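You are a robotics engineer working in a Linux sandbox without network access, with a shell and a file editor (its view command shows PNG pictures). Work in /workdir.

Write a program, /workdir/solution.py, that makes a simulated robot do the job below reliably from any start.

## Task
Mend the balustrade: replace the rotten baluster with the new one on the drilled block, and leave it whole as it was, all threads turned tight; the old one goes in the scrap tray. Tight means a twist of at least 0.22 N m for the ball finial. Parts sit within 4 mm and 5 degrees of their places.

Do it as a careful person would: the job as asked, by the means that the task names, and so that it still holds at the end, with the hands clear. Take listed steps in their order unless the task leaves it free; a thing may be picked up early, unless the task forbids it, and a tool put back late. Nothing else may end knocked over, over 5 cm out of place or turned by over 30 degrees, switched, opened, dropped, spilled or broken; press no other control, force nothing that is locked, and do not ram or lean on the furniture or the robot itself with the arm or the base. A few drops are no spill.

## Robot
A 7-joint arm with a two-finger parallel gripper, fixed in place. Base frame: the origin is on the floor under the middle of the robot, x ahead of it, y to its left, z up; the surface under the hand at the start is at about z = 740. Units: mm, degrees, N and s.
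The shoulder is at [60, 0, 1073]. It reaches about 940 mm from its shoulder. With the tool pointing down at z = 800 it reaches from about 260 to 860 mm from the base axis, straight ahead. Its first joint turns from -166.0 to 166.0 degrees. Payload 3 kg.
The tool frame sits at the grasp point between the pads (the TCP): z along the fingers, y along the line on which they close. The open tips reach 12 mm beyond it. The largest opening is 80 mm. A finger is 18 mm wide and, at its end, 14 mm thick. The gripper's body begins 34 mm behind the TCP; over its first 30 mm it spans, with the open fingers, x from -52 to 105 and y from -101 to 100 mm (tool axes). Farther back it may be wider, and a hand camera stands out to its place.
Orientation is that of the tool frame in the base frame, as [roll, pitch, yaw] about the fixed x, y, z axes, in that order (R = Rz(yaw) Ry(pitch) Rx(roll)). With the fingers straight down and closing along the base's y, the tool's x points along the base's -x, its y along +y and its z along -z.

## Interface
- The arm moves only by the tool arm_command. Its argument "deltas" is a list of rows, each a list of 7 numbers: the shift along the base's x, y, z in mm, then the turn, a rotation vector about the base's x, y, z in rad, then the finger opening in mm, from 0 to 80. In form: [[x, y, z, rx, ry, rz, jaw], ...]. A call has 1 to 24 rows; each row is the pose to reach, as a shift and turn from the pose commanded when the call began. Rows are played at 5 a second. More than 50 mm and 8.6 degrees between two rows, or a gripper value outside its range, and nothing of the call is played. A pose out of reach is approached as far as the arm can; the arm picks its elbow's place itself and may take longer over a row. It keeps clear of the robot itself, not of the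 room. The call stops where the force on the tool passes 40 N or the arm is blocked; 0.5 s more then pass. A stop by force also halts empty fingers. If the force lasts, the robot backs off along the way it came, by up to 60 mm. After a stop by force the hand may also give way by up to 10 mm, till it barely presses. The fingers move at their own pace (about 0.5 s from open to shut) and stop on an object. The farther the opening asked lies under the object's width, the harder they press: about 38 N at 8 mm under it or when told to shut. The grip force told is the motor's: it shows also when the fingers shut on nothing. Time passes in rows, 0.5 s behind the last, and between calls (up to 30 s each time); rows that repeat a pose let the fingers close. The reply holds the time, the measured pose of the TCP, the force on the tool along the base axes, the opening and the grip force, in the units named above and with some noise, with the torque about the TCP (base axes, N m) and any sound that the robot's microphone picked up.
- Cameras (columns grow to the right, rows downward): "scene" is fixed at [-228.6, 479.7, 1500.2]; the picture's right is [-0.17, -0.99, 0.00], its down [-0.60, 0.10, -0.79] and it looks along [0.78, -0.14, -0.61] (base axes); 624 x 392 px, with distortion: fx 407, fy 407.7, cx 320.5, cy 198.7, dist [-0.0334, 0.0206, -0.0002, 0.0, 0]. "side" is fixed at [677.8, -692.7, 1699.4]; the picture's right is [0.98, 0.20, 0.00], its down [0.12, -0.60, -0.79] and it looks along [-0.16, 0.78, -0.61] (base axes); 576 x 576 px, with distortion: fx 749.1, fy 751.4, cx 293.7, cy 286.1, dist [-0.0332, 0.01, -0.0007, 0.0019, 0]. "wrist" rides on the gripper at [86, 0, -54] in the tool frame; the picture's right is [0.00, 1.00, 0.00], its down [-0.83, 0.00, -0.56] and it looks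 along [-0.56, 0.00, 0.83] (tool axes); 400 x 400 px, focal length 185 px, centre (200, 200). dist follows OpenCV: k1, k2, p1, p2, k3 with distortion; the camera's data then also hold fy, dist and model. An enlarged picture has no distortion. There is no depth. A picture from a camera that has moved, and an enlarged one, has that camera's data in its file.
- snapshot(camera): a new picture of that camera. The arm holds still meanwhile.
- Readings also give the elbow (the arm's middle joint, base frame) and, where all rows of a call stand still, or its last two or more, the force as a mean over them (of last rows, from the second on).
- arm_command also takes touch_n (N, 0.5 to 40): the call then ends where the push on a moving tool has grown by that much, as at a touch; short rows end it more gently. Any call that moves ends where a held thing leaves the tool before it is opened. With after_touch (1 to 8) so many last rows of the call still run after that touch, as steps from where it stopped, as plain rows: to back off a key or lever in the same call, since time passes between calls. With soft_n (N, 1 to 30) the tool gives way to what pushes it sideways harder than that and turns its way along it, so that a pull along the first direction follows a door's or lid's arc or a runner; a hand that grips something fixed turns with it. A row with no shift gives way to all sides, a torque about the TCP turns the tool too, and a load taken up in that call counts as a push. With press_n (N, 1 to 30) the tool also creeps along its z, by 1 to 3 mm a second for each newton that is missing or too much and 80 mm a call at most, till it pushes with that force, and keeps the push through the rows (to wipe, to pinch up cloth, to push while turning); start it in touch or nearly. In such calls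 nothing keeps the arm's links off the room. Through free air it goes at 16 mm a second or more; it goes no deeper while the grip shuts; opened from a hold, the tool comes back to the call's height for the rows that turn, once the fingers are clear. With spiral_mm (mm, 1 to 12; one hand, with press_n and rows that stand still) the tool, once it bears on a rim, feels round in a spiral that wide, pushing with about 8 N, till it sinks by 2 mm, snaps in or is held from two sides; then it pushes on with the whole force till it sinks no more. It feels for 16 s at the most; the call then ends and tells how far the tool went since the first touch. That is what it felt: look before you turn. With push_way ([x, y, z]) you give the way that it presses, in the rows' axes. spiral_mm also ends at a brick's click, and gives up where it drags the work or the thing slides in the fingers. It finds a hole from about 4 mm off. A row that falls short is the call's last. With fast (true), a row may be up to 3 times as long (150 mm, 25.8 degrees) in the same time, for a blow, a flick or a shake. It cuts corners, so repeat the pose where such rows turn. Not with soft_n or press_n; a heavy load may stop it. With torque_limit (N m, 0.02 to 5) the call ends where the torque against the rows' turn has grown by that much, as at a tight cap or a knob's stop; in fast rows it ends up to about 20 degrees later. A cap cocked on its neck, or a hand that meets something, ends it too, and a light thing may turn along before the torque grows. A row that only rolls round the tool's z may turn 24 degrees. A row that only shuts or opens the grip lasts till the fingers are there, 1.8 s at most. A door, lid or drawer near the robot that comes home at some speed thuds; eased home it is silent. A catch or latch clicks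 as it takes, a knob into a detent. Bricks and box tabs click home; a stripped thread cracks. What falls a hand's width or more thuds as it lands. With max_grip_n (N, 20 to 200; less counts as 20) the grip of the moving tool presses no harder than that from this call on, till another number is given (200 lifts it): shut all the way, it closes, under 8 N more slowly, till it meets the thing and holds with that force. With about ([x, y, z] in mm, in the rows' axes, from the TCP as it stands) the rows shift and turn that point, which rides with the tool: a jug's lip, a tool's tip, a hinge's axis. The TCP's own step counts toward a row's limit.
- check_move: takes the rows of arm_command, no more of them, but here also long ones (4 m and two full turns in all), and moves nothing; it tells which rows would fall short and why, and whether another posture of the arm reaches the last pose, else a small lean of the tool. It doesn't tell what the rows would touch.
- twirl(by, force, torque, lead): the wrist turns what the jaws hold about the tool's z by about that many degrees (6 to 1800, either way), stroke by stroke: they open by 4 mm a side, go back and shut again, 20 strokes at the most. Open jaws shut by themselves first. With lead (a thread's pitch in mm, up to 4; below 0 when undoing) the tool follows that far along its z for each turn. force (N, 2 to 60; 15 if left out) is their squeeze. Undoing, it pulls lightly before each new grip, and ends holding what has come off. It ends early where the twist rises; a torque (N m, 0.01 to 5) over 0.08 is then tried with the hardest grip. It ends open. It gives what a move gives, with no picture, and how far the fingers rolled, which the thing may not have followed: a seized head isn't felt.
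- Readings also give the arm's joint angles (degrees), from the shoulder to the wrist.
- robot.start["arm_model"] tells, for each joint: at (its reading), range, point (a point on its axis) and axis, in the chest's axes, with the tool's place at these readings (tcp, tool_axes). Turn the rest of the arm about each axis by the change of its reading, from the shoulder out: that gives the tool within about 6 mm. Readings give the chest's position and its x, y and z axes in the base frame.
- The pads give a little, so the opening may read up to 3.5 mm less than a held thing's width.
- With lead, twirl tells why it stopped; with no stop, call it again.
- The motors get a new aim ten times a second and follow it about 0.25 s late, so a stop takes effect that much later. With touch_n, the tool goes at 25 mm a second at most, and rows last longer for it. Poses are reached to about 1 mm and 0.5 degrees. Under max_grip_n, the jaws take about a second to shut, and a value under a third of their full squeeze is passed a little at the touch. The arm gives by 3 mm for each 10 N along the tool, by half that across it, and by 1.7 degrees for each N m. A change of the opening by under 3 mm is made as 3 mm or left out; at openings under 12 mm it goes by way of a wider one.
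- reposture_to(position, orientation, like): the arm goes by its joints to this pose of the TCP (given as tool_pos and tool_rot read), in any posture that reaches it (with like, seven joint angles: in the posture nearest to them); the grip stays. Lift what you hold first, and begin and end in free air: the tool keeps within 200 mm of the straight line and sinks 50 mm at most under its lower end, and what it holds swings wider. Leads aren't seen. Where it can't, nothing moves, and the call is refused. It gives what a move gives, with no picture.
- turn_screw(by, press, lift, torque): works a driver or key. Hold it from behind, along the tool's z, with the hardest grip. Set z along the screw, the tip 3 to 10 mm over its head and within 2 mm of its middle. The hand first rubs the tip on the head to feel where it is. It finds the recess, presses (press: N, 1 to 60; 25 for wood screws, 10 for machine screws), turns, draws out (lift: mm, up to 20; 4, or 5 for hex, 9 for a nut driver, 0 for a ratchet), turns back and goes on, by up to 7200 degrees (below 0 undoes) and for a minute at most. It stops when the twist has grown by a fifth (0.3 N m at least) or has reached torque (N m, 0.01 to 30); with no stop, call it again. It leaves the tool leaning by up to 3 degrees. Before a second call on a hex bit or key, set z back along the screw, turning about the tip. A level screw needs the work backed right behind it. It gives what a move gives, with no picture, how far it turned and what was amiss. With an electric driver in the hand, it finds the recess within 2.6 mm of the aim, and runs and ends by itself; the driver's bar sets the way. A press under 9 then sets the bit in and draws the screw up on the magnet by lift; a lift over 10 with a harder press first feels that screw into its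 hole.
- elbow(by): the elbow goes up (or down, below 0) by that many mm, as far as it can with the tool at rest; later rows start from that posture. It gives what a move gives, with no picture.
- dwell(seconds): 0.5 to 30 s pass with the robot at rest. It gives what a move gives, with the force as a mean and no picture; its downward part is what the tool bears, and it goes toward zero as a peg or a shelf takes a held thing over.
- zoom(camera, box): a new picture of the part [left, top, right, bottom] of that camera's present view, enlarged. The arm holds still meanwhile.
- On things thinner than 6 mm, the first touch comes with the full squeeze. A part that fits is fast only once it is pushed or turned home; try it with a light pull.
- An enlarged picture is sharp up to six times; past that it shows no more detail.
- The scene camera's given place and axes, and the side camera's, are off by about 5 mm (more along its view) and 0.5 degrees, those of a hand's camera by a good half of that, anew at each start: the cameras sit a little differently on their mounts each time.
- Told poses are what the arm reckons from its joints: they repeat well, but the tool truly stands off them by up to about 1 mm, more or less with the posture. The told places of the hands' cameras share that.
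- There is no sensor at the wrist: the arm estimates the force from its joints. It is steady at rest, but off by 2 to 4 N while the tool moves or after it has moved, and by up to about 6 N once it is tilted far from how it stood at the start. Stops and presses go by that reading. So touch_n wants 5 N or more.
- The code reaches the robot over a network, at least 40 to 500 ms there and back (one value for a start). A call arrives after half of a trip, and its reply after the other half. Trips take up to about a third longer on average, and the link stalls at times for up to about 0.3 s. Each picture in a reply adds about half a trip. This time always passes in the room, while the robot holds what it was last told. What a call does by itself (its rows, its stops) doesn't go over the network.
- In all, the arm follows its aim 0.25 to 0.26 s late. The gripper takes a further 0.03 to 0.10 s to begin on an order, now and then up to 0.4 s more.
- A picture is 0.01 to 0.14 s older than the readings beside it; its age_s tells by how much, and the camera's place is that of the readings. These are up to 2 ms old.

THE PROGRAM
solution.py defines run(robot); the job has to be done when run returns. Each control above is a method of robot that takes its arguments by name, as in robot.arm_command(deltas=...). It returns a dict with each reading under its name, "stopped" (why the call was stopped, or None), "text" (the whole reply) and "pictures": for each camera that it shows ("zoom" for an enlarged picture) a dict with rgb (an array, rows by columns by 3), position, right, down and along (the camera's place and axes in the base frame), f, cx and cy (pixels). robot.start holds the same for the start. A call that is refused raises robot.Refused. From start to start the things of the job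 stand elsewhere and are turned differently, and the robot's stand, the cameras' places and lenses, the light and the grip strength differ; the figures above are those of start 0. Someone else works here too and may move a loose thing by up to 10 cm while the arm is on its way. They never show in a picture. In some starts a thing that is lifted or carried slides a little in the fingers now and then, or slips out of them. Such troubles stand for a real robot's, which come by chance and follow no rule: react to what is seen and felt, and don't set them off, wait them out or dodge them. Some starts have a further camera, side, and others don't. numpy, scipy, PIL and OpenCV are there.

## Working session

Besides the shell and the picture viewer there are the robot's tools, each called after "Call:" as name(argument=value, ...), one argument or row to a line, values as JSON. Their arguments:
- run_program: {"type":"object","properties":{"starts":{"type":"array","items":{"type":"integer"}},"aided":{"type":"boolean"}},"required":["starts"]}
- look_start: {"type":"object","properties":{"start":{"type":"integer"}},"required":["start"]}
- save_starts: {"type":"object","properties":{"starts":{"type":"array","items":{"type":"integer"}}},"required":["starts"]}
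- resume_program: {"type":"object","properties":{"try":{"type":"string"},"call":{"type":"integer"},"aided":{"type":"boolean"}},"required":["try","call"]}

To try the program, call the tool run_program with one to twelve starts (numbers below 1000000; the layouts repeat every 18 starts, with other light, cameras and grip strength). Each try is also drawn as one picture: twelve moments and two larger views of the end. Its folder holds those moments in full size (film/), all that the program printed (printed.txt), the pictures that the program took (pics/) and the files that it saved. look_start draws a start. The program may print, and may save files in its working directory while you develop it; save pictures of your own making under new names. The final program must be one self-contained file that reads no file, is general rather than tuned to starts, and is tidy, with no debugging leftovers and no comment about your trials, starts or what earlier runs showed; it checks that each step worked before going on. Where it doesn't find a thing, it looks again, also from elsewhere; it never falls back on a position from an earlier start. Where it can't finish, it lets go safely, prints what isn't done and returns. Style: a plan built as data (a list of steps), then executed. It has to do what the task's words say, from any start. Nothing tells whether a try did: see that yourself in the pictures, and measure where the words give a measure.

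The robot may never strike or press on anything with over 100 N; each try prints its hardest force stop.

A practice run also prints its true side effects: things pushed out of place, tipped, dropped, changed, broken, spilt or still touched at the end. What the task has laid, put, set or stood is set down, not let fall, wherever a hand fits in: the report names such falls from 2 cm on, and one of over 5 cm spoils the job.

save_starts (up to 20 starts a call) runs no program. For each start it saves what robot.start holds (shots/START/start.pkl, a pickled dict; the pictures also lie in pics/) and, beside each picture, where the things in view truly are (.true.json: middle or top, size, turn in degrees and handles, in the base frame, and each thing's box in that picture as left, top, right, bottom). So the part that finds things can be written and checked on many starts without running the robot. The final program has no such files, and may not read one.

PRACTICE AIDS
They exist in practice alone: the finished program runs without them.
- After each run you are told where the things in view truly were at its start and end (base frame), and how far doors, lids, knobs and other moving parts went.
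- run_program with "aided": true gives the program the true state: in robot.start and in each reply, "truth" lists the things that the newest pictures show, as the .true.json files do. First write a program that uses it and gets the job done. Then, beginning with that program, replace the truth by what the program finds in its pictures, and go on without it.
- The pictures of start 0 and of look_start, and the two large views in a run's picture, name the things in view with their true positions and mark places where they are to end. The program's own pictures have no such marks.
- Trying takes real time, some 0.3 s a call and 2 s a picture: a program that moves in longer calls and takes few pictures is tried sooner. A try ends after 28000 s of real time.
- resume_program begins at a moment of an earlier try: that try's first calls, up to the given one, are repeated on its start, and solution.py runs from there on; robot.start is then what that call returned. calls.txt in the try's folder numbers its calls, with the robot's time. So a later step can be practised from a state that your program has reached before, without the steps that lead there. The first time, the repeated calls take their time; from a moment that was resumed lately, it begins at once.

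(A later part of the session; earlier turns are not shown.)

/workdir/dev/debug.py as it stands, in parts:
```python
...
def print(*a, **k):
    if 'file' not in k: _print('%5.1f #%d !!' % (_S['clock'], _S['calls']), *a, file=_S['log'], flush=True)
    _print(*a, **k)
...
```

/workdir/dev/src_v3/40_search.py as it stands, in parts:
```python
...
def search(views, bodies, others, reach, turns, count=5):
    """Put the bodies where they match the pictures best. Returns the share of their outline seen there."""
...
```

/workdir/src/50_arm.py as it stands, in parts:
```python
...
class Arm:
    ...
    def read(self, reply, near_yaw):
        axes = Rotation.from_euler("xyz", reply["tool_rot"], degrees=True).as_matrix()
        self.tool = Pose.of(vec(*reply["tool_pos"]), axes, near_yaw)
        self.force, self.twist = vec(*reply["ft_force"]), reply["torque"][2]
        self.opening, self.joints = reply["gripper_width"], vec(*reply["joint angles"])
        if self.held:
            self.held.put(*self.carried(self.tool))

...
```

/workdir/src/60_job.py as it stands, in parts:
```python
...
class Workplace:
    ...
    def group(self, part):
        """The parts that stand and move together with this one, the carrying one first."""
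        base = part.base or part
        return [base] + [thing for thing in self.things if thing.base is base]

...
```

```bash
cd /workdir && awk '/== 11 /{f=1} f' runs/057_start125/log.txt | grep -v 'search<' | sed -E 's/ +/ /g; s/\[ /[/g; s/ J .*//' | cut -c1-150 | head -90 | tail -72
```

```text
581.9 #327 move<hover<start_thread 1 [392.1 286.1 984.2] F [-1.3 0. -0.1] Tz 0.16 w 33.9
582.8 #328 move<hover<start_thread 1 [392. 286.2 984.3] F [-1.4 0. -0.1] Tz 0.15 w 33.9
584.1 #329 start_thread<screw_on<f 4 {'touch_n': 8} [391.8 286.2 979.9] F [-2.3 1.1 2.5] Tz 0.15 w 33.9 stopped in row 4: the force on the tool change
585.4 #330 start_thread<screw_on<f 3 {'touch_n': 8} [392.1 286.6 979.4] F [-3.4 0.3 2.7] Tz 0.13 w 32.7 stopped in row 3: the force on the tool change
590.8 #331 screw_on<f<g 24 [391.5 286.7 978.7] F [1.6 -2.6 10.1] Tz 0.06 w 32.7
594.2 #332 screw_on<f<g 14 [391.6 287.1 978.2] F [-0.8 -3.2 11.9] Tz 0.14 w 32.7
595.1 #333 move<start_thread<screw_on 1 [391.6 287.1 978.2] F [-0.5 -2.7 9.8] Tz 0.16 w 32.7
595.9 #334 move<comes_away<start_thread 1 [391.6 287.1 978.2] F [1.5 -1.4 2.8] Tz 0.18 w 32.7
596.7 #335 move<comes_away<start_thread 1 [391.6 287.1 978.2] F [-0.5 -2.7 9.8] Tz 0.16 w 32.7
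598.2 #336 let_go<start_thread<screw_on 1 [391.6 287. 978.2] F [-1. 1.4 2.6] Tz 0.17 w 51.9
598.2 #336 choose reach_for 11 [230.9 0. 0. ]
603.7 #337 hop<travel<reach_for 24 [390.2 287.3 1017.6] F [-1.1 0.6 1.6] Tz 0.09 w 51.9
607.0 #338 hop<travel<reach_for 13 [390.2 286.7 1041.1] F [-1.8 0.9 0.5] Tz 0.14 w 51.9
607.0 #339 fit62 confirm<locate v65 sill 8 0.87 [488.1 194.4 738.8] yaw 136.9 tilt 0.0 d [-0.6 0.5 0.2] 
607.0 #339 fit63 confirm<locate v65 second finial 1 0.90 [389.7 286.7 976.2] yaw 136.9 tilt 0.0 d [0.1 0.2 0.3] 
608.3 #340 hop<reach_for<grip_ball 2 [389.1 287. 1017.7] F [-1.9 1.2 4.5] Tz 0.19 w 51.9
611.1 #341 reach_for<grip_ball<tighten 9 {'touch_n': 8} [389.2 286.7 975.5] F [-3.3 0.8 0.2] Tz 0.07 w 51.9
611.1 #342 fit64 confirm<reach_for v66 second finial 1 0.89 [390.6 287.5 976.9] yaw 136.9 tilt 0.1 d [0.9 0.9 0.6] 
612.2 #343 move<reach_for<grip_ball 1 [389.4 287.8 975.9] F [-3. -0.3 -0.3] Tz 0.17 w 51.9
613.3 #344 shut_on<tighten<screw_on 1 {'max_grip_n': 200} [390.6 287.7 976.2] F [-1.6 -0.4 -0.2] Tz 0.05 w 33.0
619.1 #345 tighten<screw_on<f 14 {'torque_limit': 0.3} [390.5 287.7 974.9] F [1.9 0.7 1.8] Tz 0.18 w 33.0
620.1 #346 tighten<screw_on<f 1 [389.7 287.3 975. ] F [-1.8 -0.6 2.6] Tz 0.12 w 51.9
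623.6 #347 tighten<screw_on<f 14 [389.4 287.1 974.7] F [-2.3 1.4 2.5] Tz 0.12 w 51.9
624.6 #348 shut_on<tighten<screw_on 1 {'max_grip_n': 200} [389.6 287. 974.8] F [-1.5 0.7 2.7] Tz 0.16 w 33.6
628.0 #349 tighten<screw_on<f 14 {'torque_limit': 0.3} [390.7 286.8 973.5] F [-0.4 -0.7 1.1] Tz 0.16 w 33.6
629.1 #350 tighten<screw_on<f 1 [389.6 287.9 973.6] F [-1.3 1. 1.4] Tz 0.21 w 51.6
632.5 #351 tighten<screw_on<f 14 [389.8 287.2 973.7] F [-2.4 0.7 2.6] Tz 0.17 w 51.6
633.5 #352 shut_on<tighten<screw_on 1 {'max_grip_n': 200} [390. 287. 973.7] F [-0.9 0.4 2.3] Tz 0.15 w 33.0
637.0 #353 tighten<screw_on<f 14 {'torque_limit': 0.3} [390.2 286.7 972.7] F [-1.9 1.5 1.8] Tz 0.17 w 33.0
638.0 #354 tighten<screw_on<f 1 [390.3 287.9 972.6] F [-0.6 2.2 1.1] Tz 0.16 w 51.9
641.4 #355 tighten<screw_on<f 14 [389.2 288.2 972.4] F [-1.5 1.1 1.4] Tz 0.2 w 51.9
642.7 #356 shut_on<tighten<screw_on 1 {'max_grip_n': 200} [389.5 288.1 972.5] F [-0.4 1. 1.5] Tz 0.17 w 33.0
646.1 #357 tighten<screw_on<f 14 {'torque_limit': 0.3} [389.9 289. 971.3] F [-1.4 4.3 0.8] Tz 0.2 w 33.0
647.2 #358 tighten<screw_on<f 1 [389.7 287.8 971.5] F [-2.3 0.7 1.2] Tz 0.12 w 51.9
650.6 #359 tighten<screw_on<f 14 [389.4 287.8 971.5] F [-1.9 -1.6 3.5] Tz 0.04 w 51.9
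651.6 #360 shut_on<tighten<screw_on 1 {'max_grip_n': 200} [389.5 287.8 971.6] F [-2.5 -0.8 3.1] Tz 0.06 w 33.9
657.1 #361 tighten<screw_on<f 14 {'torque_limit': 0.3} [390.3 287.4 970.7] F [-2.2 -1.9 -0.2] Tz 0.09 w 33.6
657.9 #362 tighten<screw_on<f 1 [390.1 287.7 970.6] F [-2.4 0.6 -1.8] Tz 0.11 w 51.6
661.3 #363 tighten<screw_on<f 14 [390. 287.7 970.4] F [-1.3 0.2 1.1] Tz 0.19 w 51.6
662.4 #364 shut_on<tighten<screw_on 1 {'max_grip_n': 200} [390.1 287.6 970.5] F [-1.3 0.9 1.4] Tz 0.1 w 33.9
666.2 #365 tighten<screw_on<f 14 {'torque_limit': 0.3} [389.6 287.7 969.5] F [-1.4 0.1 2.9] Tz 0.38 w 33.9
667.2 #366 tighten<screw_on<f 1 [389.6 287.7 969.5] F [-1.6 0.6 2.9] Tz 0.34 w 51.9
670.7 #367 tighten<screw_on<f 14 [389.8 287.7 969.8] F [-2.6 -0.8 -0.3] Tz 0.1 w 51.9
671.7 #368 shut_on<tighten<screw_on 1 {'max_grip_n': 200} [389.9 287.7 969.8] F [-1.6 -1.2 0.4] Tz 0.05 w 33.0
672.6 #369 tighten<screw_on<f 1 [390. 287.7 969.8] F [-0.5 0.8 1.2] Tz 0.15 w 33.0
673.4 #370 tighten<screw_on<f 1 [390. 287.6 969.8] F [0.7 -1.1 1.9] Tz 0.12 w 33.0
674.2 #371 tighten<screw_on<f 1 [390. 287.6 969.7] F [-1.5 0.3 1.9] Tz 0.05 w 33.0
675.1 #372 tighten<screw_on<f 1 [390. 287.5 969.7] F [-1.2 1.9 1.1] Tz 0.07 w 33.0
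675.9 #373 tighten<screw_on<f 1 [390. 287.4 969.6] F [-1.9 1.9 1.6] Tz 0.28 w 33.0
676.7 #374 tighten<screw_on<f 1 [390. 287.3 969.6] F [-2.1 1.8 0.2] Tz 0.02 w 33.0
677.6 #375 tighten<screw_on<f 1 [390. 287.2 969.6] F [-3.2 0.9 -1.2] Tz 0.08 w 33.0
678.4 #376 tighten<screw_on<f 1 [389.9 287.2 969.5] F [-2.2 1.5 1.8] Tz 0.13 w 33.0
679.2 #377 tighten<screw_on<f 1 [389.8 287. 969.6] F [-2.1 2.2 0. ] Tz 0.16 w 33.0
680.1 #378 tighten<screw_on<f 1 [389.7 287. 969.5] F [-1.9 2.8 1.8] Tz 0.12 w 33.0
680.9 #379 tighten<screw_on<f 1 [389.7 287. 969.5] F [-3.1 -1.5 2.4] Tz 0.34 w 33.0
681.8 #380 tighten<screw_on<f 1 [389.7 287.5 969.5] F [-1.1 -1.6 1.4] Tz 0.51 w 33.0
682.6 #381 tighten<screw_on<f 1 [389.7 288. 969.5] F [-1.1 1.3 1.1] Tz 0.39 w 32.7
683.4 #382 tighten<screw_on<f 1 [389.8 288. 969.5] F [-0.3 1.8 0.1] Tz 0.42 w 32.7
684.3 #383 tighten<screw_on<f 1 [389.9 288.3 969.4] F [-1.6 -0.5 0.8] Tz 0.41 w 33.0
685.1 #384 tighten<screw_on<f 1 [390.6 287.3 969.6] F [0.9 1.3 0.5] Tz 0.58 w 33.0
685.9 #385 tighten<screw_on<f 1 [390. 287.8 969.5] F [-1.7 0.8 2.1] Tz 0.19 w 33.0
686.8 #386 tighten<screw_on<f 1 [390.8 287.3 969.4] F [0.9 0.5 2.6] Tz 0.38 w 33.0
687.6 #387 tighten<screw_on<f 1 [389.6 287.7 969.3] F [-0.3 2.1 -0.3] Tz 0.52 w 33.0
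688.4 #388 tighten<screw_on<f 1 [390.9 287. 969.4] F [0.9 0.3 -0.2] Tz 0.5 w 33.0
689.3 #389 tighten<screw_on<f 1 [390.7 287. 969.3] F [0. -1.9 1.6] Tz 0.66 w 33.0
690.1 #390 tighten<screw_on<f 1 [390.2 287. 969.2] F [-0.1 -1.5 1.5] Tz 0.44 w 33.0
690.9 #391 tighten<screw_on<f 1 [390.3 287.3 969.2] F [0.8 -1.4 2.2] Tz 0.27 w 33.0
691.8 #392 tighten<screw_on<f 1 [390.5 287.1 969.1] F [-2. 0.1 1.1] Tz 0.62 w 33.0
692.6 #393 tighten<screw_on<f 1 [390.2 287.3 969.1] F [-0.2 -1.3 2. ] Tz 0.09 w 33.0
693.5 #394 tighten<screw_on<f 1 [390.1 287.2 969.1] F [-1.1 -0.3 0.7] Tz 0.64 w 33.0
694.3 #395 tighten<screw_on<f 1 [390.2 286.9 969.1] F [2.4 -4.3 0.2] Tz 0.44 w 33.0
695.1 #396 tighten<screw_on<f 1 [390. 288.1 969.6] F [1. 1.1 0.4] Tz 0.49 w 33.0
```

```bash
cd /workdir && awk '/== 11 /{f=1} f' runs/057_start125/log.txt | grep -v 'search<' | sed -E 's/ +/ /g; s/\[ /[/g; s/ J .*//' | cut -c1-150 | sed -n '91,150p' | grep -v -E '^69[0-9]' | head -50; grep -c . runs/057_start119/log.txt; grep -E 'fit.*sill 8' runs/057_start119/log.txt | awk '{print $1, $8, $13,$14}' | awk 'NR%3==0' | tr '\n' ';'
```

```text
700.1 #402 tighten<screw_on<f 1 [389.8 286.3 969.3] F [-1.7 -5.4 1.7] Tz 0.65 w 33.0
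701.6 #403 tighten<screw_on<f 1 [389.8 286.2 969.2] F [-0.5 -0.7 1. ] Tz 0.0 w 51.9
701.6 #403 !! The second finial is tight at 0.56 N m.
703.0 #404 move<release<tighten 4 [389.8 287.4 1014.7] F [-1.6 -0.5 -0.3] Tz 0.14 w 51.9
703.0 #404 == 12 screw the first finial tight
703.0 #405 choose reach_for 70 [-60.2 0. 0. ]
710.3 #406 hop<travel<reach_for 24 [779.4 -129.9 926.3] F [-2. 0.1 1.2] Tz 0.18 w 51.9
712.1 #407 hop<travel<reach_for 6 [780. -129.8 833.6] F [0.3 1.7 0.8] Tz 0.16 w 51.9
712.1 #408 fit65 confirm<locate v67 first finial 1 0.95 [779. -129.7 769. ] yaw 103.4 tilt 0.0 d [-1.1 0.3 1.1] 
713.4 #409 hop<reach_for<take 2 [778.4 -129.7 811.6] F [-0.9 1.2 2.9] Tz 0.07 w 51.9
716.3 #410 reach_for<take<fetch 9 {'touch_n': 8} [778.6 -129.3 769.4] F [-1.6 0.9 2.5] Tz 0.18 w 51.9
716.3 #411 fit66 confirm<reach_for v68 first finial 1 0.95 [778.9 -129.6 768.8] yaw 103.4 tilt 0.1 d [-0.1 0. -0.2] 
717.3 #412 move<reach_for<take 1 [778.5 -129.3 769.2] F [-1.7 0.9 2.5] Tz 0.18 w 51.9
718.4 #413 shut_on<take<fetch 1 {'max_grip_n': 200} [778.5 -129.3 769.1] F [-1.4 0.8 2.3] Tz 0.16 w 33.6
720.1 #414 pull<lift<_l 5 {'touch_n': 9} [778.1 -129.4 782.7] F [-1.3 -0.2 1.3] Tz 0.05 w 33.6
725.6 #415 hop<travel<sight_guides 24 [698.1 -3.5 1054.3] F [-1.2 -1.4 0.7] Tz 0.12 w 33.3
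730.6 #416 hop<travel<sight_guides 22 [586.4 102. 1005.4] F [-1.3 1.7 1.5] Tz 0.17 w 33.3
730.6 #417 fit67 confirm<locate v69 sill 8 0.11 [484.7 184.8 738.8] yaw 133.2 tilt 0.0 d [-3.4 -9.6 -0. ] 
737.3 #419 hop<travel<look_from_above 24 [412.5 148.6 1132.9] F [-2.5 -0.8 2.2] Tz 0.01 w 33.3
738.8 #420 hop<travel<look_from_above 4 [396.1 152.8 1140. ] F [-1.3 0.5 -0.5] Tz 0.03 w 33.3
741.3 #422 hop<travel<look_from_above 5 [422.9 164.9 1220.6] F [-2.2 1. 0.5] Tz 0.11 w 33.3
743.0 #423 reposture [-3.9, -31.4, 21.5, 125.2, 11.2, 84.4, -10.8] None
744.4 #424 reposture [15.8, -28.9, 6.7, 125.4, 3.4, 83.3, -3.3] None
747.4 #425 hop<travel<look_from_above 12 [529.3 103.3 1139.7] F [-2.4 0.1 -0.4] Tz 0.11 w 33.3
753.9 #427 hop<travel<look_from_above 24 [454.8 271.3 1140.4] F [-3. -0.2 1. ] Tz 0.15 w 33.3
755.3 #428 hop<travel<look_from_above 4 [447.1 285.7 1140. ] F [-1. -0.1 2.3] Tz 0.02 w 33.3
760.2 #430 hop<travel<look_from_above 16 [614.2 -97.7 1209.7] F [-2.6 2.4 1.9] Tz 0.18 w 33.3
763.4 #432 hop<travel<look_from_above 12 [593.5 176.7 1209.9] F [-1.2 2.1 0.4] Tz 0.22 w 33.3
766.7 #434 hop<travel<look_from_above 12 [445.6 409.1 1210.4] F [-3. 0.2 1.5] Tz 0.08 w 33.0
769.9 #436 hop<travel<look_from_above 12 [204.8 543.4 1209.8] F [-1.3 0.6 1.9] Tz -0.04 w 33.0
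775.6 #438 hop<travel<look_from_above 24 [724.4 -10. 1209.7] F [-1. 1.6 1.2] Tz 0.04 w 33.0
777.8 #439 hop<travel<look_from_above 8 [709.5 -234.1 1209.6] F [-1.3 2. 1.9] Tz 0.07 w 33.0
781.5 #441 hop<travel<look_from_above 14 [742.4 102.6 1210.3] F [-1.5 -0.3 0.6] Tz 0.18 w 33.0
785.1 #443 hop<travel<look_from_above 14 [611.7 413.7 1209.7] F [-2.1 1.6 -0.1] Tz 0.02 w 33.0
788.8 #445 hop<travel<look_from_above 14 [349.5 626.8 1209.7] F [-0.1 2.5 -0.7] Tz 0.03 w 33.0
788.8 #446 !! screw the first finial tight: the sill is not to be seen
788.8 #447 choose parking 135 [106.4 -0.1 0. ]
804.2 #448 hop<travel<set_down 24 [689.2 -77.4 1068.9] F [-2.8 0.5 2.5] Tz 0.05 w 33.0
807.9 #449 hop<travel<set_down 15 [679.9 -150.3 823. ] F [-1.8 0.7 1.7] Tz 0.07 w 33.0
807.9 #450 fit68 check_hold<set_down v82 first finial 1 0.83 [679.5 -148.6 822.2] yaw -89.7 tilt 1.5 d [-0.2 1.2 -0.5] 
809.5 #451 move<set_down<recover 1 [680.2 -151.3 819.1] F [-2.7 -0.8 3.6] Tz 0.13 w 33.0
813.1 #452 set_down<recover<g 10 {'touch_n': 6} [681.1 -151.3 769.8] F [-2. 1.1 3.5] Tz 0.11 w 33.0 stopped in row 10: the force on the tool changed b
814.1 #453 let_go<release<set_down 1 [681. -151.3 769.7] F [-2.1 1.1 3.2] Tz 0.11 w 51.9
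815.5 #454 move<release<set_down 4 [681.1 -151.5 815.6] F [-1.6 -0.6 1.5] Tz 0.05 w 51.9
816.6 #455 recover<g<attempt 1 [681.1 -151.6 815.3] F [-1.4 -0.3 1.5] Tz 0.06 w 69.9
818.0 #456 move<recover<g 4 [682.6 -151.6 859.5] F [-1.1 -0.5 0.5] Tz 0.17 w 69.9
818.0 #456 == 12 screw the first finial tight
818.0 #457 check nd (1 is at the shoulder); short by 1.0 mm and 38.0 degrees; another posture of the arm reaches the last pose)
818.0 #458 check nd (1 is at the shoulder); short by 1.0 mm and 47.0 degrees; another posture of the arm reaches the last pose)
818.0 #459 check nd (1 is at the shoulder); short by 1.0 mm and 50.0 degrees; another posture of the arm reaches the last pose)
614
207.2 0.84 yaw 134.7;223.0 0.84 yaw 135.1;253.3 0.25 yaw 139.7;271.9 0.86 ] yaw;301.4 0.76 yaw 152.9;322.4 0.90 ] yaw;349.6 0.88 yaw 159.5;367.0 0.85 yaw 160.0;397.9 0.89 yaw 160.9;413.7 0.88 ] yaw;443.1 0.88 yaw 161.1;459.2 0.87 yaw 161.1;486.6 0.86 yaw 162.3;503.0 0.90 yaw 162.4;529.8 0.84 ] yaw;545.9 0.89 yaw 162.8;577.7 0.91 ] yaw;595.3 0.90 yaw -166.9;625.0 0.24 yaw -164.3;641.8 0.82 -152.4 tilt;
```

```bash
cd /workdir && cat > dev/gl.py <<'EOF'
import re,glob,sys
n=0
for f in sorted(glob.glob('runs/*/log.txt')):
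    L=open(f).read().split('\n')
    for i,l in enumerate(L):
        if re.search(r'shut_on<(unscrew|tighten|loosen)',l):
            n+=1
            m=re.search(r'\[([^]]*)\] F \[([^]]*)\] Tz (\S+) w (\S+)',l)
            F=[float(x) for x in m.group(2).split()]; w=float(m.group(4))
            if w>35.2 or w<31 or max(map(abs,F))>8 or 'stopped' in l:
                print(f.split('/')[1], re.sub(r' +',' ',l)[:170])
        elif 'FORCE' in l: print(f.split('/')[1], 'FORCE', re.sub(r' +',' ',L[i+1])[:150])
print(n)
EOF
python3 dev/gl.py | cut -c1-190 | tail -40
```

```text
034_start32  68.9 #31 shut_on<unscrew<take_off_finial 1 {'max_grip_n': 200} [401.4 233.5 971.9] F [-1.7 -0.3 1.6] Tz 0.01 w 33.0 stopped in row 1: the force on the tool passed its li
034_start32  87.7 #39 shut_on<unscrew<take_off_finial 1 {'max_grip_n': 200} [401.6 234.2 973.8] F [-2.7 -2.2 0.1] Tz 0.0 w 33.5 stopped in row 1: the force on the tool passed its lim
034_start32  96.8 #43 shut_on<unscrew<take_off_finial 1 {'max_grip_n': 200} [401.4 234.7 974.9] F [-0.3 -0.1 -0.9] Tz 0.03 w 35.4 stopped in row 1: the force on the tool passed its l
057_start119 187.9 #96 shut_on<loosen<unscrew 1 {'max_grip_n': 200} [ 574.4 -127.8 972.4] F [2. 6. 8.1] Tz -0.26 w 53.0 J -10 4 -3 129 0 46 100 sw 0
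057_start122 FORCE 223.9 #123 shut_on<unscrew<take_off_finial 1 {'max_grip_n': 200} [667.6 254. 971.7] F [ 0.2 -0.1 0.7] Tz 0.0 w 33.9 stopped in row 1: the force on the
057_start122 223.9 #123 shut_on<unscrew<take_off_finial 1 {'max_grip_n': 200} [667.6 254. 971.7] F [ 0.2 -0.1 0.7] Tz 0.0 w 33.9 stopped in row 1: the force on the tool passed its lim
2305
```

```bash
cd /workdir && cat > dev/x_stroke.py <<'EOF'

def run(robot):
    def state(r):
        return [(t['name'][-6:], t['yaw'], t.get('tilt'), t['centre']) for t in r.get('truth', []) if 'sill' in t['name'] or ('finial' in t['name'] and t['centre'][2] > 900)]
    r = robot.arm_command(deltas=[[0,0,0,0,0,0,24.0]], max_grip_n=200)
    print(r['text'], list(r['pictures']), state(r))
    r = robot.zoom(camera='wrist', box=[100, 170, 300, 370]); print(state(r))
    r = robot.dwell(seconds=1); print(r['text'][:300])
EOF
cat dev/x_stroke.py > solution.py
```

```text
(no output)
```

Call:
resume_program(
  try="057_start119",
  call=95,
  aided=true,
)

```text
start 119: the program ran to its end; ended at 190 s after 3 calls; force stops 0; side effects: grille finial is still touched; picture: runs/058_start119/film.png
truly, at the start (base frame, mm): balustrade sill middle [670.0, -227.0, 846.0], turned -46.0 degrees; baluster middle [614.0, -169.0, 841.0], turned -46.0 degrees; baluster middle [585.0, -516.0, 829.0], turned -61.0 degrees; baluster middle [689.0, -247.0, 841.0], turned -46.0 degrees; baluster middle [726.0, -286.0, 841.0], turned -46.0 degrees; drilled rail middle [670.0, -227.0, 913.0], turned -46.0 degrees; handrail middle [670.0, -227.0, 931.0], turned -46.0 degrees; ball finial middle [577.0, -130.0, 965.0], turned -46.0 degrees; ball finial middle [763.0, -325.0, 965.0], turned -46.0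 degrees; rotten baluster middle [651.0, -208.0, 841.0], turned -46.0 degrees; scrap tray top [608.0, 100.0, 744.0], turned -90.0 degrees
truly, at the end (base frame, mm): balustrade sill middle [667.0, -226.0, 846.0], turned -46.0 degrees; baluster middle [611.0, -168.0, 841.0], turned -46.0 degrees; baluster middle [585.0, -516.0, 829.0], turned -61.0 degrees; baluster middle [686.0, -245.0, 841.0], turned -46.0 degrees; baluster middle [723.0, -284.0, 841.0], turned -46.0 degrees; drilled rail middle [667.0, -226.0, 913.0], turned -46.0 degrees; handrail middle [667.0, -226.0, 931.0], turned -46.0 degrees; ball finial middle [573.0, -129.0, 965.0], turned -94.0 degrees; ball finial middle [581.0, -389.0, 763.0], turned -35.0 degrees; rotten baluster middle [648.0, -206.0, 841.0], turned -46.0 degrees; scrap tray top [608.0, 100.0, 744.0], turned -90.0 degrees; scrap tray middle [608.0, 100.0, 755.0], turned -90.0 degrees; leaflet middle [941.0, 8.0, 873.0], turned -86.0 degrees; drilled block middle [585.0, -516.0, 752.0], turned -61.0 degrees
clock: 187.9
tool_pos: [573.6, -128.6, 971.0]
tool_rot: [-179.9, -0.1, 65.3]
ft_force: [-0.2, 10.2, 6.7]
mean force: [-0.19, 0.17, 1.41]
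torque: [-0.69, 0.08, -0.72]
gripper_width: 42.8
gripper_force: 65.7
joint angles: [-10.5, 4.3, -3.6, 129.1, 0.5, 46.7, 100.3]
elbow: [163.1, -24.0, 1382.1]
joints allow a turn about the tool's z of: [20.0, -310.0]
chest position: [-0.3, -0.0, 1073.1]
chest axes: [[1.0, 0.0, 0.0], [0.0, 1.0, 0.0], [0.0, 0.0, 1.0]] [] [('e sill', -46.0, 0, [667.0, -226.0, 846.0]), ('finial', -76.0, 1, [573.0, -128.0, 965.0])]
[('e sill', -46.0, 0, [667.0, -226.0, 846.0]), ('finial', -94.0, 0, [573.0, -129.0, 965.0])]
clock: 189.8
tool_pos: [574.1, -127.5, 974.5]
tool_rot: [179.9, 0.0, 65.6]
ft_force: [-1.6, 3.8, 8.6]
mean force: [-1.43, 3.66, 8.91]
torque: [-0.31, -0.3, 0.03]
gripper_width: 32.1
gripper_force: 35.2
joint angles: [-10.4, 4.0, -3.6, 129.0, 0.4, 46.9, 100.2]
elbow: [161.1, -24.0, 1383.0]
chest posi
```

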